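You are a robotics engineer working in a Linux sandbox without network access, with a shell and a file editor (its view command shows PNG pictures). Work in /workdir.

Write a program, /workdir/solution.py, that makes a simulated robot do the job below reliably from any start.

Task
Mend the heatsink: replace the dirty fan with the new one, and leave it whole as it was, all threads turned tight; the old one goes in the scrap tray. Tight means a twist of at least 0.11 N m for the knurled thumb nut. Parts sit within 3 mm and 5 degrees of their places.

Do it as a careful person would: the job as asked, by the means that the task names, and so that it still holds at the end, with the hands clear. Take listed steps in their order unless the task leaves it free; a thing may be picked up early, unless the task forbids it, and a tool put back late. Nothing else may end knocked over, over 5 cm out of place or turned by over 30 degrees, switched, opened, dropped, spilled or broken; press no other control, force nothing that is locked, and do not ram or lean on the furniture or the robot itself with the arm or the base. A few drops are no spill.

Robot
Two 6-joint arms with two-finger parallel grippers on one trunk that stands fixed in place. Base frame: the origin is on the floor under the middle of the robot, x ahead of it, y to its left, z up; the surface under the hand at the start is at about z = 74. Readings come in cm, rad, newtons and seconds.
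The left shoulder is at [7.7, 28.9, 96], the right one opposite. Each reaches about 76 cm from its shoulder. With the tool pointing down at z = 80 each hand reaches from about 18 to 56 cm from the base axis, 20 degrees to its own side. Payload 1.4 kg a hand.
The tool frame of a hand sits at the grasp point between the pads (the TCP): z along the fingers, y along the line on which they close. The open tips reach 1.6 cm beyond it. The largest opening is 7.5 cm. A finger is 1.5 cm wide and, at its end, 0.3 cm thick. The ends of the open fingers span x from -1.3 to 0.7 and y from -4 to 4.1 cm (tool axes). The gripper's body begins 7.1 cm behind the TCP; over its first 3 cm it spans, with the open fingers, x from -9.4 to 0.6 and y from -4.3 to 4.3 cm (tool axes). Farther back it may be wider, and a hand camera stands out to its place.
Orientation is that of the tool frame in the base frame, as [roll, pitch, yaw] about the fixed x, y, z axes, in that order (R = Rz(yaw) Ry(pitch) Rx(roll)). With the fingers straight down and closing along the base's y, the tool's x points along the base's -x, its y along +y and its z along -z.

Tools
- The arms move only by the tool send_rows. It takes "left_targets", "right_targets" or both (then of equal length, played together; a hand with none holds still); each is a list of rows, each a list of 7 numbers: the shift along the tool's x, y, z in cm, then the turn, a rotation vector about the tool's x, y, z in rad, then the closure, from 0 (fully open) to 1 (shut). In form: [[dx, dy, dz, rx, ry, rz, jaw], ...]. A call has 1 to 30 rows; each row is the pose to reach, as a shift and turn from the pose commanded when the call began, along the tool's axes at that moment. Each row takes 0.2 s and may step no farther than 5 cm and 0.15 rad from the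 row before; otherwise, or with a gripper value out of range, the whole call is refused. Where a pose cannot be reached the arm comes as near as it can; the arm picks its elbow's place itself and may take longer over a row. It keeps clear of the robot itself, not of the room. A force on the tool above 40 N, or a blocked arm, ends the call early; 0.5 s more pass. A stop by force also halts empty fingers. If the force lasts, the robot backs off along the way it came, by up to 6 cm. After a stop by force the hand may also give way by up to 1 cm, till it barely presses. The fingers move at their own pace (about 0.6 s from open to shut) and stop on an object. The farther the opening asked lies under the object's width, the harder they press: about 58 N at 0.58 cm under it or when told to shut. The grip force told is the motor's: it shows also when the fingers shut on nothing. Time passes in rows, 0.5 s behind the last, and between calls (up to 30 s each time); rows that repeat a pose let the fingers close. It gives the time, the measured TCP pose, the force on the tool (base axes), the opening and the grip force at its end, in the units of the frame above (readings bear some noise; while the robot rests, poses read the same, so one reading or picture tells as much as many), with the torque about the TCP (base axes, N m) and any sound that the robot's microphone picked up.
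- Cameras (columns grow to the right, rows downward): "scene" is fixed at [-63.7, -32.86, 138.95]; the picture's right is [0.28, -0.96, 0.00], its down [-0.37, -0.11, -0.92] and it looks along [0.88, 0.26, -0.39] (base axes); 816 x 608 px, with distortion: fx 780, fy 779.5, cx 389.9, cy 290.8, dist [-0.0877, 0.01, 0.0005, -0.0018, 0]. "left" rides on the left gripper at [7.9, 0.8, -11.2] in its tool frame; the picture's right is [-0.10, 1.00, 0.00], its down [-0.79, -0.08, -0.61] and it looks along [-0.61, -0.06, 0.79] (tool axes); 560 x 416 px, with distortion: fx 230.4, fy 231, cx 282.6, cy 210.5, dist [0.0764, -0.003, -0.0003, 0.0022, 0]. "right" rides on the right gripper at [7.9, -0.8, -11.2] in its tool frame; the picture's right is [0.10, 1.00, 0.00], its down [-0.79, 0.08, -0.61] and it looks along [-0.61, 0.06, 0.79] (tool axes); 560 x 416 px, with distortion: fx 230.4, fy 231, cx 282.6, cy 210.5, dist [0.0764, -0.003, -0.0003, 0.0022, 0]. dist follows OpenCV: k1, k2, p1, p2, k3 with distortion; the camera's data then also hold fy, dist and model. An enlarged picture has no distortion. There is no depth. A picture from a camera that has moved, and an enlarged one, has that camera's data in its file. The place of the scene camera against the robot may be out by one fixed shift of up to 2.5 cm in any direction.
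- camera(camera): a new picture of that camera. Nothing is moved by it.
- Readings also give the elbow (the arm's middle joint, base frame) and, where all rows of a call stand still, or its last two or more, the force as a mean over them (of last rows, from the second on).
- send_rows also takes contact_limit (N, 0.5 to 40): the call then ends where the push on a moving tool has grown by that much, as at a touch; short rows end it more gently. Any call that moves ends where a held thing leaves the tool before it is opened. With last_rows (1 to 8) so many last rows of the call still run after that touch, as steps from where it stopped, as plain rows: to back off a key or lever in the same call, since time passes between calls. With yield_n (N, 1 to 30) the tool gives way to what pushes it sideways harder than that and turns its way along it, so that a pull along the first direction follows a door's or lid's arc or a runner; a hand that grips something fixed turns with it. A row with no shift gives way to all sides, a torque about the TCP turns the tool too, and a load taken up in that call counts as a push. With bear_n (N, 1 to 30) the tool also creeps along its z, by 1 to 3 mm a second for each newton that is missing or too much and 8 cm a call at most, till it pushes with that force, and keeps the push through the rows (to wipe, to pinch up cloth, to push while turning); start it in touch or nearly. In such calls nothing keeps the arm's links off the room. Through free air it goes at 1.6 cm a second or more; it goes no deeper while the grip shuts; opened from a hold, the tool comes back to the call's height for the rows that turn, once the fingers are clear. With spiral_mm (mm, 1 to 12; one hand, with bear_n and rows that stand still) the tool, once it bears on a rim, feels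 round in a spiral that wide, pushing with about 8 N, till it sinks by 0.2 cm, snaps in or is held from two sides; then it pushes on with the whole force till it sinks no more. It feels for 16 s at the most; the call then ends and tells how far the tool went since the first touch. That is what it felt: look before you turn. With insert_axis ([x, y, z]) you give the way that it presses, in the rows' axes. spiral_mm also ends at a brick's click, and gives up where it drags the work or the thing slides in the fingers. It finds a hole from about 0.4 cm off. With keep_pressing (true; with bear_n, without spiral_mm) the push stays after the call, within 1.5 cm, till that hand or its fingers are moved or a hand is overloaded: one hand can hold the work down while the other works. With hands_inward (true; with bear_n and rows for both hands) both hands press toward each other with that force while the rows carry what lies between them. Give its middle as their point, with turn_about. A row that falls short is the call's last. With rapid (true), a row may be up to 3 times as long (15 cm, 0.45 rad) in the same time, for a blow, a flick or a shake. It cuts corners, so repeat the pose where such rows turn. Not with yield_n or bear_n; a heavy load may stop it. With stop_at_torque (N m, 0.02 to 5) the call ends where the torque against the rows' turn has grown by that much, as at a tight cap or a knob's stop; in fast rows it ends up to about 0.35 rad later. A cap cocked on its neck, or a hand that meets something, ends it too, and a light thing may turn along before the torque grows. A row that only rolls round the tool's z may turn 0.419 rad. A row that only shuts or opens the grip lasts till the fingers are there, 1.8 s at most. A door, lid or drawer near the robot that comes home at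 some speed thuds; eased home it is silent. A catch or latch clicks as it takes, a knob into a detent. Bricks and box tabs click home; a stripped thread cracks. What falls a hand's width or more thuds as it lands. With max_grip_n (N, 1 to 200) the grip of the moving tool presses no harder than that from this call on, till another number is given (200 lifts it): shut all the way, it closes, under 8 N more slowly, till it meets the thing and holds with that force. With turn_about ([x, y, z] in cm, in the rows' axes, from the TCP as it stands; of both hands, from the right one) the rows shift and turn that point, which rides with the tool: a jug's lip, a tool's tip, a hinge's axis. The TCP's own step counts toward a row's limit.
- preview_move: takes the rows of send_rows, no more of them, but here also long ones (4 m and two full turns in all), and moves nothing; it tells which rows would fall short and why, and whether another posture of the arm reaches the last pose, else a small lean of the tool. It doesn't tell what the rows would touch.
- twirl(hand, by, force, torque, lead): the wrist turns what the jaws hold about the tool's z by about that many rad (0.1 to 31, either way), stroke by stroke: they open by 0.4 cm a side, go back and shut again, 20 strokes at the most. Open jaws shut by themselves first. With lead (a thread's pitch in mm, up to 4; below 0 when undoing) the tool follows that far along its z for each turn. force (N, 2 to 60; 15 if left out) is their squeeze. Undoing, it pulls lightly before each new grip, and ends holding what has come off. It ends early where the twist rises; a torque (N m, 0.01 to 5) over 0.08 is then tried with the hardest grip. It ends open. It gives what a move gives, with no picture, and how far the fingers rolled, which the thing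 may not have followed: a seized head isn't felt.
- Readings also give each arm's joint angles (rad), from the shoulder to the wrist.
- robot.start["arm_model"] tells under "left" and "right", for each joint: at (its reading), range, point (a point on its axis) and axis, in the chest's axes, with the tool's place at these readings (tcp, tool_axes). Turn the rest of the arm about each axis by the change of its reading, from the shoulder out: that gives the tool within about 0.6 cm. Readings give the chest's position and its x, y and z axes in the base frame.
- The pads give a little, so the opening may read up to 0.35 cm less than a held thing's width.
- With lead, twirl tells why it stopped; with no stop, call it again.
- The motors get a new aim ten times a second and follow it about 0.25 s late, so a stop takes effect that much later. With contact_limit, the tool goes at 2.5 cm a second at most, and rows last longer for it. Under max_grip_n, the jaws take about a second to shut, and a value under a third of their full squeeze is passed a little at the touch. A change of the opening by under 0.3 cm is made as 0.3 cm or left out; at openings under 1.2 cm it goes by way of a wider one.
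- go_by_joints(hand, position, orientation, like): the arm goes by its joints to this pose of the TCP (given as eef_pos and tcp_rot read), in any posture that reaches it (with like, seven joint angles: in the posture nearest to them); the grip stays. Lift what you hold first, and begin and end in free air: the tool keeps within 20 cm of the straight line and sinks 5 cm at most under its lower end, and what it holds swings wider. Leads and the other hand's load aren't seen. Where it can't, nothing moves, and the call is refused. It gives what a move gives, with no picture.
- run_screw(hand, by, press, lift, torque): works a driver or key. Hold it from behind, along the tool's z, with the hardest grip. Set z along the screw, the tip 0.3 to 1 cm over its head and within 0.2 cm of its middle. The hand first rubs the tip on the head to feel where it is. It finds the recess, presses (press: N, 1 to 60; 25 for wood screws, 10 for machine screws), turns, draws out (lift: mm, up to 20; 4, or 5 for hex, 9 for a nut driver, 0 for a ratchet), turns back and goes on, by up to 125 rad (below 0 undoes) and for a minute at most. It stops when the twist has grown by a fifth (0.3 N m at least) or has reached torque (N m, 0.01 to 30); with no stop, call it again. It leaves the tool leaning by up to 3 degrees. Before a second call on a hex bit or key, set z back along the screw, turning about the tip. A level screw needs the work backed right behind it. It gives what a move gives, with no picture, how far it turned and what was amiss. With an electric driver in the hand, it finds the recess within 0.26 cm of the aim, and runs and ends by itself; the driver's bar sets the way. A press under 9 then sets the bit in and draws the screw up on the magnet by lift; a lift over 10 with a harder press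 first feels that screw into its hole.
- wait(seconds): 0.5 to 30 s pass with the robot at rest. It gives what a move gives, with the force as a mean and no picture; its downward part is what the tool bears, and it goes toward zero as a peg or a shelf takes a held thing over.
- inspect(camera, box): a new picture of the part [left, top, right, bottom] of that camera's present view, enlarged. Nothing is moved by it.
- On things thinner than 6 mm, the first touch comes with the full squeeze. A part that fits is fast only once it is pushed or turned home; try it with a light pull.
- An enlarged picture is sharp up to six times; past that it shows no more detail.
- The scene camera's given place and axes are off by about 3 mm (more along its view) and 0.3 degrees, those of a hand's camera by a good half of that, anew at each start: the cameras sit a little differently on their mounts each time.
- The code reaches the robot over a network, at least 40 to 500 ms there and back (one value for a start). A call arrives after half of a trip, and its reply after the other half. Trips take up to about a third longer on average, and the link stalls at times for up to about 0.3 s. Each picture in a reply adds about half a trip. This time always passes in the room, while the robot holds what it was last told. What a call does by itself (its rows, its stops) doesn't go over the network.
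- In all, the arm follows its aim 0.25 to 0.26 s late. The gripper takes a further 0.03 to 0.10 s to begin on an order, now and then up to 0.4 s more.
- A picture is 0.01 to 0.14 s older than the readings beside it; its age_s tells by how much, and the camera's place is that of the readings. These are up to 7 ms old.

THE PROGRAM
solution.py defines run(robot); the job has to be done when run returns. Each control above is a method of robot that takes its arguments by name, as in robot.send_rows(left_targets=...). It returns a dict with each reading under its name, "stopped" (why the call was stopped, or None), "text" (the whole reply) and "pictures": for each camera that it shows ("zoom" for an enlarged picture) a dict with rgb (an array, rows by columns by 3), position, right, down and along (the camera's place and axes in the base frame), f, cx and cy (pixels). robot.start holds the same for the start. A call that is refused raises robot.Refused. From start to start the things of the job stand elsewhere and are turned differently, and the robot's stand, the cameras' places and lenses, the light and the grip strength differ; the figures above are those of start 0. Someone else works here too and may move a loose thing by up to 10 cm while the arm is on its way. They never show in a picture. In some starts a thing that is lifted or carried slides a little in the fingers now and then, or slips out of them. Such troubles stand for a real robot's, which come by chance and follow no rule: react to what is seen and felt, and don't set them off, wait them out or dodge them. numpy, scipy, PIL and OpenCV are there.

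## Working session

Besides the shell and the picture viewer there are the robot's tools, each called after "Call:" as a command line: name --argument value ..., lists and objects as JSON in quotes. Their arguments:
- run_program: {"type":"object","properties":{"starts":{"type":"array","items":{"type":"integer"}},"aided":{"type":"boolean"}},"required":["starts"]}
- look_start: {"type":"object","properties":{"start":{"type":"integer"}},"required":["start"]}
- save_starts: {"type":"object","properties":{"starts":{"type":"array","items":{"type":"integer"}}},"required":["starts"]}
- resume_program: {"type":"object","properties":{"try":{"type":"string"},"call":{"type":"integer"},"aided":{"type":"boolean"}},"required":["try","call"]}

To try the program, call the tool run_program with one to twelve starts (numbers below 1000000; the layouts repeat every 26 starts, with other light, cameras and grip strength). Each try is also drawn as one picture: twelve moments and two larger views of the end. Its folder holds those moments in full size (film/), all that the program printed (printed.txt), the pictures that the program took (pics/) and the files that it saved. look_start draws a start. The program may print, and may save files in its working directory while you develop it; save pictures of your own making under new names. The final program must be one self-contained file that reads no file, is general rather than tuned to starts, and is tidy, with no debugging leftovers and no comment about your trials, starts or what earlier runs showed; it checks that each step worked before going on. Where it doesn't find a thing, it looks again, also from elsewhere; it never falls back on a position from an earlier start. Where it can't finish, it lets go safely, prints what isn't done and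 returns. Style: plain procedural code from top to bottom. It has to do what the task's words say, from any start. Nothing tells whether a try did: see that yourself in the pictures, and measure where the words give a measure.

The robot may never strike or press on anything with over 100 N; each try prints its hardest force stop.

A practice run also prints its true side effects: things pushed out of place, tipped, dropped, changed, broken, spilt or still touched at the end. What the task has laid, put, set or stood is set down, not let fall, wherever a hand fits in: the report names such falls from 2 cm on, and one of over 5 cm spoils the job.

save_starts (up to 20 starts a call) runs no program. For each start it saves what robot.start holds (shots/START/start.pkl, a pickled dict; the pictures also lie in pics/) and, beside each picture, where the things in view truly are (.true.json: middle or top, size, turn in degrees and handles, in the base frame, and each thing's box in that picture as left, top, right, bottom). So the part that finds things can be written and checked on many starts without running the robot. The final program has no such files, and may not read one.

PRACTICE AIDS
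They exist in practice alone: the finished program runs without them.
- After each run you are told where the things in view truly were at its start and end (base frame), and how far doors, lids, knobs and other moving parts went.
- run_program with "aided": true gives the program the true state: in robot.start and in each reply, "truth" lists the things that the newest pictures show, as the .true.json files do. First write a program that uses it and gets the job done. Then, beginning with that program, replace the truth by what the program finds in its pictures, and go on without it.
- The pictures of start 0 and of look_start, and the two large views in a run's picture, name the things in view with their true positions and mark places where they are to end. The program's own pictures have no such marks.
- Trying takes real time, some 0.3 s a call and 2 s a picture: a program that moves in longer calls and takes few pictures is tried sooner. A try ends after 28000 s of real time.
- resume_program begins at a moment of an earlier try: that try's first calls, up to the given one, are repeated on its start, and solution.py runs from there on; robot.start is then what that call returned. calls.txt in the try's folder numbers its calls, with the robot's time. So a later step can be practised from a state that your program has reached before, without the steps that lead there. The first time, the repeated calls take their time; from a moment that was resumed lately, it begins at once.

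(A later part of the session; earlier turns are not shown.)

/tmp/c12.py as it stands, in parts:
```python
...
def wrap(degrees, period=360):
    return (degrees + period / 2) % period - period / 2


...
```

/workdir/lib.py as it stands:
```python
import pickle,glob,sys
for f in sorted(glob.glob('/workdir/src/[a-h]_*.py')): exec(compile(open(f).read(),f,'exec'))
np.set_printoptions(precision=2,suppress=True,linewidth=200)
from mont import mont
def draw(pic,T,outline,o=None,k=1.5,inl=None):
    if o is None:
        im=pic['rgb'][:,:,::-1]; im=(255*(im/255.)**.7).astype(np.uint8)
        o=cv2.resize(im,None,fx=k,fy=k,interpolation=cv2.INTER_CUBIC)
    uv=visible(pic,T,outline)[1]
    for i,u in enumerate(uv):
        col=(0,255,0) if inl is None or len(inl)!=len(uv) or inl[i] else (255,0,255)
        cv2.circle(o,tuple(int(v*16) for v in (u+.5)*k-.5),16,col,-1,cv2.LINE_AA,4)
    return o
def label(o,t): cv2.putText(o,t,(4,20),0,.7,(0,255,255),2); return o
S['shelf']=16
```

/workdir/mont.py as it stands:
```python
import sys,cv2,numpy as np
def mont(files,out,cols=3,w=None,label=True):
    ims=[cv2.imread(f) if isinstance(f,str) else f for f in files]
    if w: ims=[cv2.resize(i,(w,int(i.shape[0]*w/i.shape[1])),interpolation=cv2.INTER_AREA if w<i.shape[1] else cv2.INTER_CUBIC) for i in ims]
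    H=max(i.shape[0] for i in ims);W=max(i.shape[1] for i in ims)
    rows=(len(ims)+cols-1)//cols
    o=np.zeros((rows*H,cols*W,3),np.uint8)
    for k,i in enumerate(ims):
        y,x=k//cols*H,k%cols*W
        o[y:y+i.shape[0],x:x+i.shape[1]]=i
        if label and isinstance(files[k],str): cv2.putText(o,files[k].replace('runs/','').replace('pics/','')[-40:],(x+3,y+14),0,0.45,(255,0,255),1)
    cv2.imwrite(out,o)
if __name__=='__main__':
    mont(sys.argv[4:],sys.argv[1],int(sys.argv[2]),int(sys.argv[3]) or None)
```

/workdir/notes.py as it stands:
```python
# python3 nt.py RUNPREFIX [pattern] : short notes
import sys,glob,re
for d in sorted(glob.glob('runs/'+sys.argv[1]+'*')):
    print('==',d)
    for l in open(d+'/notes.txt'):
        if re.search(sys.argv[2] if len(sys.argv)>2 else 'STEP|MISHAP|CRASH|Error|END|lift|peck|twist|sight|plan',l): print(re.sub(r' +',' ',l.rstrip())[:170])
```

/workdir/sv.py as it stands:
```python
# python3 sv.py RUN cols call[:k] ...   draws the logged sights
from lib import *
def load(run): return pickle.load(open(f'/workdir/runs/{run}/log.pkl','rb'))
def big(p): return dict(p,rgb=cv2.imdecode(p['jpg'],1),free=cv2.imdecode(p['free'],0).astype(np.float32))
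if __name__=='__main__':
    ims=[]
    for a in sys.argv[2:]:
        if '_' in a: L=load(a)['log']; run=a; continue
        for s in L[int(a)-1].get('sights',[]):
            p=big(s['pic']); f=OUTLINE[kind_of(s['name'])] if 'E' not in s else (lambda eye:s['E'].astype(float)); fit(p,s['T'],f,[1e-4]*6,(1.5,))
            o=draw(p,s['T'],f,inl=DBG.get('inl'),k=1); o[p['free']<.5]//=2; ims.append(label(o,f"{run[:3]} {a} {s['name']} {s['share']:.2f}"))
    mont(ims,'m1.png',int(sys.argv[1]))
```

Call:
run_program --starts '[374,378,366,377,380,372]' --aided true

```text
start 374: the program ran to its end; ended at 2131 s after 1603 calls; force stops 0; side effects: none; picture: runs/079_start374/film.png
truly, at the start (base frame, cm): new fan middle [30.5, 0.9, 75.2], turned 121.0 degrees; dust filter middle [45.3, 5.7, 82.6], turned -135.0 degrees; wire guard middle [45.3, 5.7, 83.4], turned -135.0 degrees; knurled thumb nut middle [45.3, 9.2, 84.1], turned -135.0 degrees; knurled thumb nut middle [45.3, 2.1, 84.1], turned -135.0 degrees; dirty fan middle [45.3, 5.7, 81.0], turned -135.0 degrees; cool scrap top [56.9, 20.2, 74.4], turned -135.0 degrees; brown parts box lid flap middle [27.6, -17.0, 74.1], turned to 0.0 degrees (shut 90.0, open 0.0); ribbed parts rest middle [40.7, -12.4, 74.6], turned -135.0 degrees; brown parts box left lid wing middle [13.7, -15.8, 74.1], turned to 0.0 degrees (shut 90.0, open 0.0); brown parts box lid middle [21.0, -23.5, 74.1], turned to 0.0 degrees (shut 90.0, open 0.0); copper heatsink middle [45.3, 5.7, 78.9], turned -135.0 degrees; brown parts box right lid wing middle [28.8, -30.8, 74.1], turned to 0.0 degrees (shut 90.0, open 0.0); brown parts box back wall middle [14.2, -30.4, 74.1], turned to -0.0 degrees (shut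 90.0, open 0.0); scrap tray middle [56.9, 20.2, 75.7], turned -135.0 degrees; brown parts box right back ear middle [22.4, -38.7, 74.1], turned to 0.0 degrees (shut 90.0, open 0.0)
truly, at the end (base frame, cm): new fan middle [30.5, 0.9, 75.2], turned 121.0 degrees; dust filter middle [45.2, 5.7, 82.6], turned -135.0 degrees; wire guard middle [45.3, 5.7, 83.4], turned -135.0 degrees; knurled thumb nut middle [45.3, 9.2, 84.1], turned -151.0 degrees; knurled thumb nut middle [45.2, 2.1, 84.1], turned 4.0 degrees; dirty fan middle [45.2, 5.7, 81.0], turned -135.0 degrees; cool scrap top [56.9, 20.2, 74.4], turned -135.0 degrees; copper heatsink middle [45.2, 5.7, 78.9], turned -135.0 degrees; ribbed parts rest middle [40.7, -12.4, 74.6], turned -135.0 degrees; scrap tray middle [56.9, 20.2, 75.7], turned -135.0 degrees; brown parts box right lid wing middle [28.8, -30.8, 74.1], turned to 0.0 degrees (shut 90.0, open 0.0); brown parts box right back ear middle [22.4, -38.7, 74.1], turned to 0.0 degrees (shut 90.0, open 0.0); brown parts box lid flap middle [27.6, -17.0, 74.1], turned to 0.0 degrees (shut 90.0, open 0.0); leaflet middle [30.7, -61.1, 87.3], turned -135.0 degrees; brown parts box lid middle [21.0, -23.5, 74.1], turned to 0.0 degrees (shut 90.0, open 0.0); brown parts box back wall middle [14.2, -30.4, 74.1], turned to -0.0 degrees (shut 90.0, open 0.0)
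truly, parts that move: brown parts box lid flap turns from 90 (shut) to 0 (open) degrees: 0 at the start, 0 to 0 on the way, 0 at the end; brown parts box left lid wing turns from 90 (shut) to 0 (open) degrees: 0 at the start, 0 to 0 on the way, 0 at the end; brown parts box lid turns from 90 (shut) to 0 (open) degrees: 0 at the start, 0 to 0 on the way, 0 at the end; brown parts box right lid wing turns from 90 (shut) to 0 (open) degrees: 0 at the start, 0 to 0 on the way, 0 at the end; brown parts box back wall turns from 90 (shut) to 0 (open) degrees: -0 at the start, -0 to -0 on the way, -0 at the end; brown parts box right back ear turns from 90 (shut) to 0 (open) degrees: 0 at the start, 0 to 0 on the way, 0 at the end; brown parts box right side turns from 90 (shut) to 0 (open) degrees: 0 at the start, 0 to 0 on the way, 0 at the end

start 378: the program ran to its end; ended at 2052 s after 1433 calls; force stops 0; side effects: none; picture: runs/079_start378/film.png
truly, at the start (base frame, cm): new fan middle [24.2, -5.7, 75.2], turned -159.0 degrees; dust filter middle [45.3, 5.7, 82.6], turned -135.0 degrees; wire guard middle [45.3, 5.7, 83.4], turned -135.0 degrees; knurled thumb nut middle [45.3, 9.2, 84.1], turned -135.0 degrees; knurled thumb nut middle [45.3, 2.1, 84.1], turned -135.0 degrees; dirty fan middle [45.3, 5.7, 81.0], turned -135.0 degrees; cool scrap top [56.9, 20.2, 74.4], turned -135.0 degrees; brown parts box lid flap middle [27.6, -17.0, 74.1], turned to 0.0 degrees (shut 90.0, open 0.0); copper heatsink middle [45.3, 5.7, 78.9], turned -135.0 degrees; ribbed parts rest middle [40.7, -12.4, 74.6], turned -135.0 degrees; brown parts box left lid wing middle [13.7, -15.8, 74.1], turned to 0.0 degrees (shut 90.0, open 0.0);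 brown parts box lid middle [21.0, -23.5, 74.1], turned to 0.0 degrees (shut 90.0, open 0.0); brown parts box right lid wing middle [28.8, -30.8, 74.1], turned to 0.0 degrees (shut 90.0, open 0.0); scrap tray middle [56.9, 20.2, 75.7], turned -135.0 degrees; brown parts box back wall middle [14.2, -30.4, 74.1], turned to -0.0 degrees (shut 90.0, open 0.0); brown parts box right back ear middle [22.4, -38.7, 74.1], turned to 0.0 degrees (shut 90.0, open 0.0)
truly, at the end (base frame, cm): new fan middle [24.2, -5.7, 75.2], turned -159.0 degrees; dust filter middle [45.3, 5.7, 82.6], turned -135.0 degrees; wire guard middle [45.3, 5.7, 83.4], turned -135.0 degrees; knurled thumb nut middle [45.3, 9.2, 84.1], turned -161.0 degrees; knurled thumb nut middle [45.3, 2.1, 84.1], turned 12.0 degrees; dirty fan middle [45.3, 5.7, 81.0], turned -135.0 degrees; cool scrap top [56.9, 20.2, 74.4], turned -135.0 degrees; copper heatsink middle [45.3, 5.7, 78.9], turned -135.0 degrees; ribbed parts rest middle [40.7, -12.4, 74.6], turned -135.0 degrees; scrap tray middle [56.9, 20.2, 75.7], turned -135.0 degrees; brown parts box right back ear middle [22.4, -38.7, 74.1], turned to 0.0 degrees (shut 90.0, open 0.0); brown parts box right lid wing middle [28.8, -30.8, 74.1], turned to 0.0 degrees (shut 90.0, open 0.0); brown parts box lid flap middle [27.6, -17.0, 74.1], turned to 0.0 degrees (shut 90.0, open 0.0); leaflet middle [30.7, -61.1, 87.3], turned -135.0 degrees; brown parts box back wall middle [14.2, -30.4, 74.1], turned to -0.0 degrees (shut 90.0, open 0.0); brown parts box right side middle [15.2, -45.9, 74.1], turned to 0.0 degrees (shut 90.0, open 0.0)
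truly, parts that move: brown parts box lid flap turns from 90 (shut) to 0 (open) degrees: 0 at the start, 0 to 0 on the way, 0 at the end; brown parts box left lid wing turns from 90 (shut) to 0 (open) degrees: 0 at the start, 0 to 0 on the way, 0 at the end; brown parts box lid turns from 90 (shut) to 0 (open) degrees: 0 at the start, 0 to 0 on the way, 0 at the end; brown parts box right lid wing turns from 90 (shut) to 0 (open) degrees: 0 at the start, 0 to 0 on the way, 0 at the end; brown parts box back wall turns from 90 (shut) to 0 (open) degrees: -0 at the start, -0 to -0 on the way, -0 at the end; brown parts box right back ear turns from 90 (shut) to 0 (open) degrees: 0 at the start, 0 to 0 on the way, 0 at the end; brown parts box right side turns from 90 (shut) to 0 (open) degrees: 0 at the start, 0 to 0 on the way, 0 at the end

start 366: the program ran to its end; ended at 1511 s after 839 calls; force stops 0; side effects: none; picture: runs/079_start366/film.png
truly, at the start (base frame, cm): new fan middle [32.8, 0.5, 75.2], turned 69.0 degrees; dust filter middle [48.8, 9.2, 82.6], turned -135.0 degrees; wire guard middle [48.8, 9.2, 83.4], turned -135.0 degrees; knurled thumb nut middle [48.8, 12.7, 84.1], turned -135.0 degrees; knurled thumb nut middle [48.8, 5.7, 84.1], turned -135.0 degrees; dirty fan middle [48.8, 9.2, 81.0], turned -135.0 degrees; cool scrap top [60.5, 23.7, 74.4], turned -135.0 degrees; brown parts box lid flap middle [31.1, -13.4, 74.1], turned to 0.0 degrees (shut 90.0, open 0.0); brown parts box left lid wing middle [17.3, -12.2, 74.1], turned to 0.0 degrees (shut 90.0, open 0.0); brown parts box lid middle [24.6, -20.0, 74.1], turned to 0.0 degrees (shut 90.0, open 0.0); ribbed parts rest middle [44.2, -8.8, 74.6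], turned -135.0 degrees; brown parts box right lid wing middle [32.3, -27.3, 74.1], turned to 0.0 degrees (shut 90.0, open 0.0); brown parts box back wall middle [17.7, -26.8, 74.1], turned to -0.0 degrees (shut 90.0, open 0.0); copper heatsink middle [48.8, 9.2, 78.9], turned -135.0 degrees; brown parts box right back ear middle [26.0, -35.1, 74.1], turned to 0.0 degrees (shut 90.0, open 0.0); brown parts box middle [10.5, -34.1, 74.1], turned -45.0 degrees
truly, at the end (base frame, cm): new fan middle [32.8, 0.5, 75.2], turned 69.0 degrees; dust filter middle [48.7, 9.2, 82.6], turned -135.0 degrees; wire guard middle [48.7, 9.2, 83.4], turned -135.0 degrees; knurled thumb nut middle [48.7, 12.7, 84.1], turned -107.0 degrees; knurled thumb nut middle [48.8, 5.7, 84.1], turned -108.0 degrees; dirty fan middle [48.8, 9.2, 81.0], turned -135.0 degrees; cool scrap top [60.5, 23.7, 74.4], turned -135.0 degrees; copper heatsink middle [48.7, 9.2, 78.9], turned -135.0 degrees; ribbed parts rest middle [44.2, -8.8, 74.6], turned -135.0 degrees; scrap tray middle [60.5, 23.7, 75.7], turned -135.0 degrees; brown parts box right back ear middle [26.0, -35.1, 74.1], turned to 0.0 degrees (shut 90.0, open 0.0); leaflet middle [34.2, -57.5, 87.3], turned -135.0 degrees; brown parts box right side middle [18.8, -42.3, 74.1], turned to 0.0 degrees (shut 90.0, open 0.0); brown parts box lid flap middle [31.1, -13.4, 74.1], turned to 0.0 degrees (shut 90.0, open 0.0); brown parts box right lid wing middle [32.3, -27.3, 74.1], turned to 0.0 degrees (shut 90.0, open 0.0); leaflet middle [78.1, -2.2, 87.3], turned -142.0 degrees
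truly, parts that move: brown parts box lid flap turns from 90 (shut) to 0 (open) degrees: 0 at the start, 0 to 0 on the way, 0 at the end; brown parts box left lid wing turns from 90 (shut) to 0 (open) degrees: 0 at the start, 0 to 0 on the way, 0 at the end; brown parts box lid turns from 90 (shut) to 0 (open) degrees: 0 at the start, 0 to 0 on the way, 0 at the end; brown parts box right lid wing turns from 90 (shut) to 0 (open) degrees: 0 at the start, 0 to 0 on the way, 0 at the end; brown parts box back wall turns from 90 (shut) to 0 (open) degrees: -0 at the start, -0 to -0 on the way, -0 at the end; brown parts box right back ear turns from 90 (shut) to 0 (open) degrees: 0 at the start, 0 to 0 on the way, 0 at the end; brown parts box right side turns from 90 (shut) to 0 (open) degrees: 0 at the start, 0 to 0 on the way, 0 at the end

start 377: the program ran to its end; ended at 2115 s after 1275 calls; force stops 0; side effects: none; picture: runs/079_start377/film.png
truly, at the start (base frame, cm): new fan middle [30.8, -13.4, 75.2], turned -34.0 degrees; dust filter middle [45.3, -8.5, 82.6], turned -135.0 degrees; wire guard middle [45.3, -8.5, 83.4], turned -135.0 degrees; knurled thumb nut middle [45.3, -4.9, 84.1], turned -135.0 degrees; knurled thumb nut middle [45.3, -12.0, 84.1], turned -135.0 degrees; dirty fan middle [45.3, -8.5, 81.0], turned -135.0 degrees; cool scrap top [56.9, 6.0, 74.4], turned -135.0 degrees; brown parts box lid flap middle [27.6, -31.1, 74.1], turned to 0.0 degrees (shut 90.0, open 0.0); ribbed parts rest middle [40.7, -26.5, 74.6], turned -135.0 degrees; brown parts box lid middle [21.0, -37.6, 74.1], turned to 0.0 degrees (shut 90.0, open 0.0); brown parts box left lid wing middle [13.7, -29.9, 74.1], turned to 0.0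 degrees (shut 90.0, open 0.0); copper heatsink middle [45.3, -8.5, 78.9], turned -135.0 degrees; brown parts box right lid wing middle [28.8, -44.9, 74.1], turned to 0.0 degrees (shut 90.0, open 0.0); leaflet middle [65.7, -37.3, 87.3], turned -143.0 degrees; scrap tray middle [56.9, 6.0, 75.7], turned -135.0 degrees
truly, at the end (base frame, cm): new fan middle [30.8, -13.4, 75.2], turned -34.0 degrees; dust filter middle [45.2, -8.4, 82.6], turned -136.0 degrees; wire guard middle [45.2, -8.5, 83.4], turned -136.0 degrees; knurled thumb nut middle [45.3, -4.9, 84.1], turned -175.0 degrees; knurled thumb nut middle [45.2, -12.0, 84.1], turned 163.0 degrees; dirty fan middle [45.2, -8.5, 81.0], turned -136.0 degrees; cool scrap top [56.9, 6.0, 74.4], turned -135.0 degrees; copper heatsink middle [45.2, -8.5, 78.9], turned -136.0 degrees; ribbed parts rest middle [40.7, -26.5, 74.6], turned -135.0 degrees; scrap tray middle [56.9, 6.0, 75.7], turned -135.0 degrees; brown parts box lid flap middle [27.6, -31.1, 74.1], turned to 0.0 degrees (shut 90.0, open 0.0); leaflet middle [65.7, -37.3, 87.3], turned -143.0 degrees; brown parts box right lid wing middle [28.8, -44.9, 74.1], turned to 0.0 degrees (shut 90.0, open 0.0); door middle [44.0, 72.3, 99.9], turned to 0.0 degrees (shut 0.0, open 100.0)
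truly, parts that move: brown parts box lid flap turns from 90 (shut) to 0 (open) degrees: 0 at the start, 0 to 0 on the way, 0 at the end; brown parts box lid turns from 90 (shut) to 0 (open) degrees: 0 at the start, 0 to 0 on the way, 0 at the end; brown parts box left lid wing turns from 90 (shut) to 0 (open) degrees: 0 at the start, 0 to 0 on the way, 0 at the end; brown parts box right lid wing turns from 90 (shut) to 0 (open) degrees: 0 at the start, 0 to 0 on the way, 0 at the end; brown parts box back wall turns from 90 (shut) to 0 (open) degrees: -0 at the start, -0 to -0 on the way, -0 at the end; brown parts box right back ear turns from 90 (shut) to 0 (open) degrees: 0 at the start, 0 to 0 on the way, 0 at the end; door turns from 0 (shut) to 100 (open) degrees: 0 at the start, 0 to 0 on the way, 0 at the end; door lever turns from 0 (shut) to 40 (open) degrees: -0 at the start, -0 to -0 on the way, -0 at the end

start 380: the program ran to its end; ended at 1334 s after 742 calls; force stops 0; side effects: none; picture: runs/079_start380/film.png
truly, at the start (base frame, cm): new fan middle [20.7, -7.3, 75.2], turned -130.0 degrees; dust filter middle [38.2, -1.4, 82.6], turned -135.0 degrees; wire guard middle [38.2, -1.4, 83.4], turned -135.0 degrees; knurled thumb nut middle [38.2, 2.1, 84.1], turned -135.0 degrees; knurled thumb nut middle [38.2, -4.9, 84.1], turned -135.0 degrees; dirty fan middle [38.2, -1.4, 81.0], turned -135.0 degrees; cool scrap top [49.8, 13.1, 74.4], turned -135.0 degrees; copper heatsink middle [38.2, -1.4, 78.9], turned -135.0 degrees; ribbed parts rest middle [33.6, -19.4, 74.6], turned -135.0 degrees; brown parts box lid flap middle [20.5, -24.0, 74.1], turned to 0.0 degrees (shut 90.0, open 0.0); scrap tray middle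 [49.8, 13.1, 75.7], turned -135.0 degrees; brown parts box lid middle [14.0, -30.6, 74.1], turned to 0.0 degrees (shut 90.0, open 0.0); brown parts box right lid wing middle [21.7, -37.9, 74.1], turned to 0.0 degrees (shut 90.0, open 0.0); leaflet middle [69.8, -18.5, 87.3], turned -125.0 degrees
truly, at the end (base frame, cm): new fan middle [20.7, -7.3, 75.2], turned -130.0 degrees; dust filter middle [38.1, -1.5, 82.6], turned -135.0 degrees; wire guard middle [38.2, -1.4, 83.4], turned -134.0 degrees; knurled thumb nut middle [38.2, 2.1, 84.1], turned -141.0 degrees; knurled thumb nut middle [38.2, -5.0, 84.1], turned -119.0 degrees; dirty fan middle [38.2, -1.5, 81.0], turned -135.0 degrees; cool scrap top [49.8, 13.1, 74.4], turned -135.0 degrees; copper heatsink middle [38.2, -1.4, 78.9], turned -135.0 degrees; ribbed parts rest middle [33.6, -19.4, 74.6], turned -135.0 degrees; scrap tray middle [49.8, 13.1, 75.7], turned -135.0 degrees; brown parts box lid flap middle [20.5, -24.0, 74.1], turned to 0.0 degrees (shut 90.0, open 0.0); leaflet middle [69.8, -18.5, 87.3], turned -125.0 degrees; door lever middle [57.3, 58.9, 102.1], turned to -0.0 degrees (shut 0.0, open 40.0); brown parts box lid middle [14.0, -30.6, 74.1], turned to 0.0 degrees (shut 90.0, open 0.0); brown parts box right lid wing middle [21.7, -37.9, 74.1], turned to 0.0 degrees (shut 90.0, open 0.0); door middle [36.9, 79.3, 99.9], turned to 0.0 degrees (shut 0.0, open 100.0)
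truly, parts that move: brown parts box lid flap turns from 90 (shut) to 0 (open) degrees: 0 at the start, 0 to 0 on the way, 0 at the end; brown parts box lid turns from 90 (shut) to 0 (open) degrees: 0 at the start, 0 to 0 on the way, 0 at the end; brown parts box right lid wing turns from 90 (shut) to 0 (open) degrees: 0 at the start, 0 to 0 on the way, 0 at the end; brown parts box right back ear turns from 90 (shut) to 0 (open) degrees: 0 at the start, 0 to 0 on the way, 0 at the end; brown parts box right side turns from 90 (shut) to 0 (open) degrees: 0 at the start, 0 to 0 on the way, 0 at the end; door lever turns from 0 (shut) to 40 (open) degrees: -0 at the start, -0 to -0 on the way, -0 at the end; door turns from 0 (shut) to 100 (open) degrees: 0 at the start, 0 to 0 on the way, 0 at the end; brown parts box back wall turns from 90 (shut) to 0 (open) degrees: -0 at the start, -0 to -0 on the way, -0 at the end
Trying again: the first nut does not go onto the studs

start 372: the program ran to its end; ended at 1521 s after 688 calls; force stops 0; side effects: none; picture: runs/079_start372/film.png
truly, at the start (base frame, cm): new fan middle [25.4, -2.7, 75.2], turned -25.0 degrees; dust filter middle [41.7, 2.1, 82.6], turned -135.0 degrees; wire guard middle [41.7, 2.1, 83.4], turned -135.0 degrees; knurled thumb nut middle [41.7, 5.7, 84.1], turned -135.0 degrees; knurled thumb nut middle [41.7, -1.4, 84.1], turned -135.0 degrees; dirty fan middle [41.7, 2.1, 81.0], turned -135.0 degrees; cool scrap top [53.4, 16.6, 74.4], turned -135.0 degrees; ribbed parts rest middle [37.1, -15.9, 74.6], turned -135.0 degrees; brown parts box lid flap middle [24.0, -20.5, 74.1], turned to 0.0 degrees (shut 90.0, open 0.0); copper heatsink middle [41.7, 2.1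, 78.9], turned -135.0 degrees; brown parts box lid middle [17.5, -27.0, 74.1], turned to 0.0 degrees (shut 90.0, open 0.0); brown parts box right lid wing middle [25.3, -34.3, 74.1], turned to 0.0 degrees (shut 90.0, open 0.0); scrap tray middle [53.4, 16.6, 75.7], turned -135.0 degrees; leaflet middle [72.4, -15.3, 87.3], turned -143.0 degrees
truly, at the end (base frame, cm): new fan middle [25.4, -2.7, 75.2], turned -25.0 degrees; dust filter middle [41.8, 2.1, 82.6], turned -135.0 degrees; wire guard middle [41.8, 2.1, 83.4], turned -135.0 degrees; knurled thumb nut middle [41.7, 5.7, 84.1], turned 147.0 degrees; knurled thumb nut middle [41.7, -1.4, 84.1], turned -169.0 degrees; dirty fan middle [41.7, 2.1, 81.0], turned -135.0 degrees; cool scrap top [53.4, 16.6, 74.4], turned -135.0 degrees; copper heatsink middle [41.7, 2.1, 78.9], turned -135.0 degrees; ribbed parts rest middle [37.1, -15.9, 74.6], turned -135.0 degrees; scrap tray middle [53.4, 16.6, 75.7], turned -135.0 degrees; brown parts box lid flap middle [24.0, -20.5, 74.1], turned to 0.0 degrees (shut 90.0, open 0.0); leaflet middle [75.0, -18.2, 87.3], turned -133.0 degrees; door lever middle [60.8, 62.5, 102.1], turned to -0.0 degrees (shut 0.0, open 40.0)
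truly, parts that move: brown parts box lid flap turns from 90 (shut) to 0 (open) degrees: 0 at the start, 0 to 0 on the way, 0 at the end; brown parts box lid turns from 90 (shut) to 0 (open) degrees: 0 at the start, 0 to 0 on the way, 0 at the end; brown parts box right lid wing turns from 90 (shut) to 0 (open) degrees: 0 at the start, 0 to 0 on the way, 0 at the end; brown parts box right back ear turns from 90 (shut) to 0 (open) degrees: 0 at the start, 0 to 0 on the way, 0 at the end; brown parts box back wall turns from 90 (shut) to 0 (open) degrees: -0 at the start, -0 to -0 on the way, -0 at the end; brown parts box right side turns from 90 (shut) to 0 (open) degrees: 0 at the start, 0 to 0 on the way, 0 at the end; door lever turns from 0 (shut) to 40 (open) degrees: -0 at the start, -0 to -0 on the way, -0 at the end
Trying again: the fingers did not close well on the guard
```

```bash
cd /workdir; for s in 374 378 366 377 380 372; do python3 notes.py 079_start$s 'twist|STEP|MISHAP'; done
```

```text
== runs/079_start374
[327] STEP first nut
[509] twist 0.02 7s@-10 13s@-4 16s@1 12s@3 9s@3 16s@4 18s@9 17s@15 19s@20
[511] STEP second nut
[779] twist 0.03 2@-35 4 1 2 4@-11 3 4 2 5@13 3 2 5 5@37 6 3 17s@53 15s@53 5s 17s@53 27s@54
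[839] twist 0.03 20s@53 27s@53 20s@54 7s 16s@54 24s@54 22s@54 10s@54 9s@54 24s@55
[875] twist 0.03 13s@54 24s@54 20s@54 15s@55 8s@55 22s@55
[981] twist 0.02 6s@54 4s 4s 2s 2s@74 5s 8s@86 7s 4s@98 6s 6s 5s 8s@121 2s 5s 18s@137 28s@137
[1041] twist 0.02 4@127 8@133 13s@137 8s 24s@137 30s@138 23s@138 9s@138 15s@138 23s@138
[1094] twist 0.02 18s@137 32s@137 19s@137 6s 17s@137 32s@137 20s@137 9s@137 6s@137
[1215] twist -0.01 9@140 9@146 8@152 9@158 5@164 6 12@176 9@-178 9@-173 8@-167 8@-161 9@-155 10@-149 10@-143 11@-137 15s@-134 7s@-134 27s@-134
[1276] twist -0.01 12s@-135 31s@-135 31s@-135 20s@-135 9s@-135 24s@-135 31s@-135 18s@-135 11s@-135 20s@-135
[1324] twist -0.01 13s@-136 30s@-136 30s@-136 19s@-136 6s@-136 19s@-136 31s@-136 14@-135
[1393] twist 0.01 26s@-135 28s@-135 18s@-135 9s@-135 26s@-135 33s@-135 23s@-135 9s@-135 22s@-135
[1442] twist 0.01 5s@-136 26s@-136 30s@-136 18s@-136 9s@-136 24s@-136 33s@-136 23s@-136
[1491] twist 0.01 20s@-137 19s@-137 12s@-137 26s@-137 33s@-137 21s@-137 12s@-137 20s@-137
[1540] twist 0.01 10s@-138 28s@-138 31s@-138 23s@-138 8s@-138 23s@-138 33s@-138 24s@-138
[1595] twist 0.01 21s@-139 18s@-139 11s@-139 24s@-139 30s@-139 20s@-139 11s@-139 20s@-139 30s@-139
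[1601] twist 0.01 19s@-139
== runs/079_start378
[308] STEP first nut
[478] twist 0.03 12s@-1 14s@5 15s@11 15s@16 16s@22 19s@28
[480] STEP second nut
[719] twist 0.04 2s@39 6s 0s -2s 0s@61 0s 0s -1s 0s@85 -1s 0s -1s 2s@108 4s 1s 3s 2s@132 18s@136 27s@137
[778] twist 0.04 0@126 3 11s@137 6s 19s@137 26s@137 27s@138 13s@138 10s@138 24s@138
[827] twist 0.04 15s@137 27s@138 26s@138 16s@138 14s@138 24s@138 27s@139 20s@139
[885] twist 0.04 17s@138 14s@138 8s@138 21s@138 26s@139 18s@139 7s 6s 4s@148 9s@154
[990] twist 0.02 24s@154 15s@154 10s@154 27s@154 11s@158 28s@158 22s@158 12s@158 6s@164 2s 4s 4s 5s@-172 5s 13s@-161 29s@-161
[1036] twist 0.02 4s@175 5s 6s 5s 4s@-162 26s@-160 33s@-160 23s@-160
[1089] twist 0.02 6s@-179 6s 5s 8s@-161 32s@-159 26s@-159 14s@-159 16s@-159 34s@-159
[1150] twist 0.02 24s@-160 34s@-159 23s@-159 12s@-159 20s@-159 31s@-159 25s@-159 13s@-159 15s@-159 31s@-159
[1208] twist 0.02 18s@-160 34s@-160 24s@-160 14s@-160 14s@-160 30s@-160 25s@-159 6 7@-150 5
[1272] twist 0.01 18s@-144 34s@-144 25s@-144 19s@-144 13s@-144 34s@-144 34s@-144 24s@-144
[1321] twist 0.01 18s@-145 15s@-145 16s@-145 31s@-145 33s@-145 21s@-145 14s@-145 26s@-145
[1370] twist 0.01 15s@-146 34s@-146 30s@-146 20s@-146 14s@-146 29s@-146 34s@-146 25s@-146
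[1419] twist 0.01 23s@-146 17s@-146 17s@-146 30s@-146 34s@-146 20s@-146 13s@-146 29s@-146
[1431] twist 0.01 14s@-147 32s@-147
== runs/079_start366
[398] STEP first nut
[595] twist 0.02 8s@-53 11s@-47 11s@-42 13s@-39 9s@-39 13s@-38 15s@-33 18s@-27
[597] STEP second nut
[837] twist 0.01 11s@-52 13s@-47 13s@-42 13s@-37 17s@-31 20s@-27
== runs/079_start377
[280] STEP first nut
[449] twist 0.01 6s@23 8s@26 10s@31 14s@36 17s@41
[451] STEP second nut
[658] twist 0.02 14@38 12s@38 14s@38 21s@39 19@40 15@40 8s@40 19s@40 22s@41
[719] twist 0.02 19s@41 21s@41 20@41 10s@42 18s@42 22s@42 22@43 14s@43 6s@43 21s@44
[768] twist 0.02 13s@43 22s@44 22@44 19@45 10s@45 21s@45 24s@46 21@46
[823] twist 0.02 20s@46 19@46 13s@46 19s@46 24s@47 21@47 14s@48 8s@48 22s@48
[890] twist 0.02 12s@47 23s@48 21@48 18@48 12s@48 22s@49 24s@50 18@50 10s@50 10s@50 22s@50
[957] twist 0.02 16s@50 25s@50 22@51 12s@51 8s@51 22s@51 22@52 14@52 7s@52 16s@52 22s@53
[998] twist 0.02 16s@53 24s@53 17@53 7s 15s@54 20s@54 20@55
[1059] twist -0.00 14s@55 22s@55 24s@56 22@56 10s@56 22s@56 27s@57 26@57
[1114] twist -0.00 24s@57 24@57 16s@57 18s@57 23s@58 25s@58 19@58 16s@58 21s@59
[1163] twist -0.00 9s@57 24s@58 26s@59 22@59 11s@59 24s@59 27s@60 24@60
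[1218] twist -0.00 25s@59 22@60 8s@60 22s@60 27s@61 24@61 17s@61 12s@61 24s@61
[1267] twist -0.00 16s@60 27s@61 26@61 19@62 12s@62 25s@62 28s@62 23@63
[1273] twist -0.00 24@62
== runs/079_start380
[292] STEP first nut
[391] MISHAP the first nut does not go onto the studs @ put_on_nut start_nut thread_on
[564] twist 0.01 9s@-20 6s 14s@-9 16s@-4 19s@1 20s@7
[566] STEP second nut
[740] twist 0.00 11s@-32 12s@-31 15s@-26 15s@-21 17s@-16
== runs/079_start372
[262] MISHAP the fingers did not close well on the guard @ set_aside lay fetch
[322] STEP first nut
[520] twist 0.03 11@49 12@55 14@61 15@66 14@70 9s@70 13s@70 18s@73 22s@78
[522] STEP second nut
[686] twist 0.02 6s@13 11s@18 13s@24 14s@28 18s@34
```

```bash
cd /workdir; cat > t55.py <<'E'
from lib import *
from sv import load
def things(r):
    t=r.get('truth')
    if t is None: return []
    t=t if isinstance(t,list) else t.get('things') or list(t.values())[0]
    return t if isinstance(t,list) else t['things']
for run in sys.argv[1:]:
    D=load(run); L=D['log']
    nuts=[x for x in things(D['start']) if 'nut' in x['name']]
    if len(nuts)<2: nuts=next([x for x in things(l['r']) if 'nut' in x['name']] for l in L if sum('nut' in x['name'] for x in things(l['r']))==2)
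    for n in nuts:
        out=[]; last=None
        for k,l in enumerate(L):
            for x in things(l['r']):
                if 'nut' in x['name'] and np.hypot(*(np.array(x['centre'][:2])-n['centre'][:2]))<.6 and x['centre'][2]<85.2:
                    key=(round(wrap(-135-x['yaw'])/8),x['centre'][2],tuple(x['foot_top_z']))
                    if key!=last: out.append('%d:%d/%.1f/%.1f'%(k,wrap(-135-x['yaw']),x['centre'][2]-84,x['foot_top_z'][0]-83))
                    last=key
        print(run,n['centre'],' '.join(out))
E
python3 t55.py 079_start374 079_start378 079_start377 079_start372
```

```text
079_start374 [45.3, 9.2, 84.1] 0:0/0.1/0.1 37:159/0.2/0.2 48:-40/0.2/0.2 56:122/0.3/0.3 64:-78/0.3/0.3 72:81/0.3/0.3 79:-119/0.4/0.4 87:43/0.4/0.4 95:-156/0.5/0.5 102:3/0.5/0.5 113:162/0.5/0.5 124:-37/0.6/0.6 343:-26/1.0/1.0 344:-27/0.6/0.6 346:151/0.5/0.5 361:-10/0.5/0.5 369:-171/0.5/0.5 376:27/0.4/0.4 383:-135/0.4/0.4 391:65/0.3/0.3 398:-96/0.3/0.3 405:100/0.3/0.3 412:-61/0.2/0.2 420:138/0.2/0.2 427:-31/0.1/0.1 435:-15/0.1/0.1 455:-10/0.1/0.1 461:-4/0.1/0.1 491:9/0.1/0.1 497:14/0.1/0.1
079_start374 [45.3, 2.1, 84.1] 0:0/0.1/0.1 148:-168/0.2/0.2 156:22/0.2/0.2 165:-148/0.2/0.2 174:45/0.3/0.3 182:-126/0.3/0.3 191:66/0.3/0.3 198:-105/0.4/0.4 208:85/0.4/0.4 216:-83/0.4/0.4 226:106/0.5/0.5 236:-62/0.5/0.5 245:127/0.5/0.5 256:-43/0.6/0.6 530:-53/0.9/0.9 533:-53/0.6/0.6 535:127/0.5/0.5 550:-65/0.5/0.5 559:105/0.5/0.5 567:-87/0.4/0.4 575:83/0.4/0.4 583:-109/0.4/0.4 592:60/0.3/0.3 599:-131/0.3/0.3 608:37/0.3/0.3 615:-155/0.2/0.2 623:12/0.2/0.2 633:-179/0.2/0.2 640:-51/0.1/0.1 648:-41/0.1/0.1 670:-35/0.1/0.1 681:-23/0.1/0.1 686:-17/0.1/0.1 691:-11/0.1/0.1 702:1/0.1/0.1 707:7/0.1/0.1 712:13/0.1/0.1 723:25/0.1/0.1 728:31/0.1/0.1 733:37/0.1/0.1 744:49/0.1/0.1 749:53/0.1/0.1 899:62/0.1/0.1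 909:74/0.1/0.1 915:80/0.1/0.1 920:86/0.1/0.1 926:92/0.1/0.1 937:103/0.1/0.1 942:110/0.1/0.1 952:121/0.1/0.1 958:127/0.1/0.1 963:133/0.1/0.1 980:123/0.1/0.1 981:127/0.1/0.1 987:133/0.1/0.1 1107:140/0.1/0.1 1119:152/0.1/0.1 1125:158/0.1/0.1 1137:170/0.1/0.1 1142:175/0.1/0.1 1148:-179/0.1/0.1 1160:-167/0.1/0.1 1166:-161/0.1/0.1 1172:-155/0.1/0.1 1184:-143/0.1/0.1 1190:-137/0.1/0.1
079_start378 [45.3, 9.2, 84.1] 0:0/0.1/0.1 36:159/0.2/0.2 44:-41/0.2/0.2 52:122/0.3/0.3 59:-77/0.3/0.3 66:82/0.3/0.3 73:-118/0.4/0.4 82:45/0.4/0.4 89:-154/0.5/0.5 100:4/0.5/0.5 114:164/0.5/0.5 127:-35/0.6/0.6 325:-19/1.1/1.1 326:-19/0.8/0.8 327:-19/0.9/0.9 328:-19/0.8/0.8 334:-19/0.6/0.6 336:160/0.5/0.5 350:-3/0.5/0.5 358:-163/0.5/0.5 365:37/0.4/0.4 372:-125/0.4/0.4 379:73/0.3/0.3 386:-86/0.3/0.3 393:115/0.3/0.3 400:-47/0.2/0.2 407:150/0.2/0.2 415:-12/0.1/0.1 422:-6/0.1/0.1 442:-1/0.1/0.1 448:5/0.1/0.1 460:16/0.1/0.1 466:22/0.1/0.1 475:28/0.1/0.1 554:27/0.1/0.1
079_start378 [45.3, 2.1, 84.1] 0:0/0.1/0.1 149:161/0.2/0.2 160:-40/0.2/0.2 168:120/0.3/0.3 176:-78/0.3/0.3 183:83/0.3/0.3 191:-117/0.4/0.4 198:44/0.4/0.4 205:-155/0.5/0.5 214:7/0.5/0.5 228:166/0.5/0.5 239:-34/0.6/0.6 498:-15/1.1/1.0 499:-15/0.8/0.8 501:159/0.5/0.5 516:-2/0.5/0.5 523:-162/0.5/0.5 530:37/0.4/0.4 540:-126/0.4/0.4 547:74/0.3/0.3 555:-86/0.3/0.3 563:111/0.3/0.3 570:-50/0.2/0.2 577:150/0.2/0.2 584:-26/0.2/0.2 593:34/0.1/0.1 601:37/0.1/0.1 622:44/0.1/0.1 632:56/0.1/0.1 637:61/0.1/0.1 648:73/0.1/0.1 653:79/0.1/0.1 659:85/0.1/0.1 669:97/0.1/0.1 674:102/0.1/0.1 679:108/0.1/0.1 690:120/0.1/0.1 695:126/0.1/0.1 706:136/0.1/0.1 718:122/0.1/0.1 719:126/0.1/0.1 730:137/0.1/0.1 868:143/0.1/0.1 879:153/0.1/0.1 921:158/0.1/0.1 951:170/0.1/0.1 956:176/0.1/0.1 961:-178/0.1/0.1 972:-166/0.1/0.1 977:-161/0.1/0.1 989:170/0.1/0.1 990:174/0.1/0.1 996:-180/0.1/0.1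 1006:-168/0.1/0.1 1011:-162/0.1/0.1 1035:177/0.1/0.1 1036:-179/0.1/0.1 1047:-167/0.1/0.1 1052:-161/0.1/0.1 1197:-150/0.1/0.1 1203:-144/0.1/0.1
079_start377 [45.3, -4.9, 84.1] 0:0/0.1/0.1 36:162/0.2/0.2 44:-37/0.2/0.2 52:122/0.3/0.3 60:-78/0.3/0.3 67:83/0.3/0.3 77:-115/0.4/0.4 85:44/0.4/0.4 92:-156/0.5/0.5 99:5/0.5/0.5 106:166/0.5/0.5 113:-34/0.6/0.6 296:8/1.1/1.1 298:8/0.6/0.6 300:-172/0.5/0.5 317:28/0.5/0.5 325:-134/0.5/0.5 335:64/0.4/0.4 343:-97/0.4/0.4 351:103/0.3/0.3 358:-60/0.3/0.3 366:139/0.3/0.3 374:-21/0.2/0.2 383:178/0.2/0.2 391:8/0.1/0.1 398:18/0.1/0.1 419:23/0.1/0.1 431:31/0.1/0.1 443:41/0.1/0.1
079_start377 [45.3, -12.0, 84.1] 0:0/0.1/0.1 134:159/0.2/0.2 142:-40/0.2/0.2 149:122/0.3/0.3 156:-77/0.3/0.3 163:82/0.3/0.3 170:-117/0.4/0.4 177:45/0.4/0.4 184:-154/0.5/0.5 191:6/0.5/0.5 202:166/0.5/0.5 213:-33/0.6/0.6 468:-28/1.1/1.1 470:-28/0.8/0.8 486:-28/1.1/1.1 487:-28/1.0/1.0 489:-29/0.6/0.6 491:148/0.5/0.5 496:149/0.5/0.5 507:-12/0.5/0.5 515:-172/0.5/0.5 522:27/0.4/0.4 529:-136/0.4/0.4 537:65/0.3/0.3 544:-96/0.3/0.3 552:103/0.3/0.3 560:-60/0.2/0.2 567:142/0.2/0.2 574:-33/0.1/0.1 582:-21/0.1/0.1 590:38/0.1/0.1 712:44/0.1/0.1 718:43/0.1/0.1 729:44/0.1/0.1 950:53/0.1/0.1 956:52/0.1/0.1 957:53/0.1/0.1 1152:60/0.1/0.1 1162:59/0.1/0.1 1169:60/0.1/0.1
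079_start372 [41.7, 5.7, 84.1] 0:0/0.1/0.1 36:160/0.2/0.2 45:-41/0.2/0.2 53:119/0.3/0.3 60:-77/0.3/0.3 67:83/0.3/0.3 74:-118/0.4/0.4 84:41/0.4/0.4 91:-157/0.5/0.5 98:5/0.5/0.5 109:164/0.5/0.5 120:-38/0.6/0.6 338:36/0.8/0.8 343:36/1.1/1.1 345:34/0.6/0.6 348:-177/0.5/0.5 368:23/0.5/0.5 375:-137/0.5/0.5 384:61/0.4/0.4 391:-102/0.4/0.4 400:98/0.3/0.3 407:-63/0.3/0.3 414:134/0.3/0.3 421:-28/0.2/0.2 431:172/0.2/0.2 438:11/0.2/0.2 446:43/0.1/0.1 453:44/0.1/0.1 472:55/0.1/0.1 478:61/0.1/0.1 490:69/0.1/0.1 514:78/0.1/0.1
079_start372 [41.7, -1.4, 84.1] 0:0/0.1/0.1 151:162/0.2/0.2 160:-39/0.2/0.2 167:122/0.3/0.3 174:-77/0.3/0.3 182:86/0.3/0.3 189:-114/0.4/0.4 198:45/0.4/0.4 205:-153/0.5/0.5 212:9/0.5/0.5 223:168/0.5/0.5 235:-32/0.6/0.6 539:1/1.1/1.1 540:1/0.9/0.8 541:1/0.7/0.7 542:1/1.0/1.0 543:1/0.6/0.6 545:-179/0.5/0.5 560:21/0.5/0.5 568:-141/0.5/0.5 575:57/0.4/0.4 584:-103/0.4/0.4 591:97/0.3/0.3 598:-64/0.3/0.3 605:132/0.3/0.3 612:-28/0.2/0.2 619:171/0.2/0.2 626:-2/0.1/0.1 636:7/0.1/0.1 656:13/0.1/0.1 668:23/0.1/0.1 674:28/0.1/0.1
```

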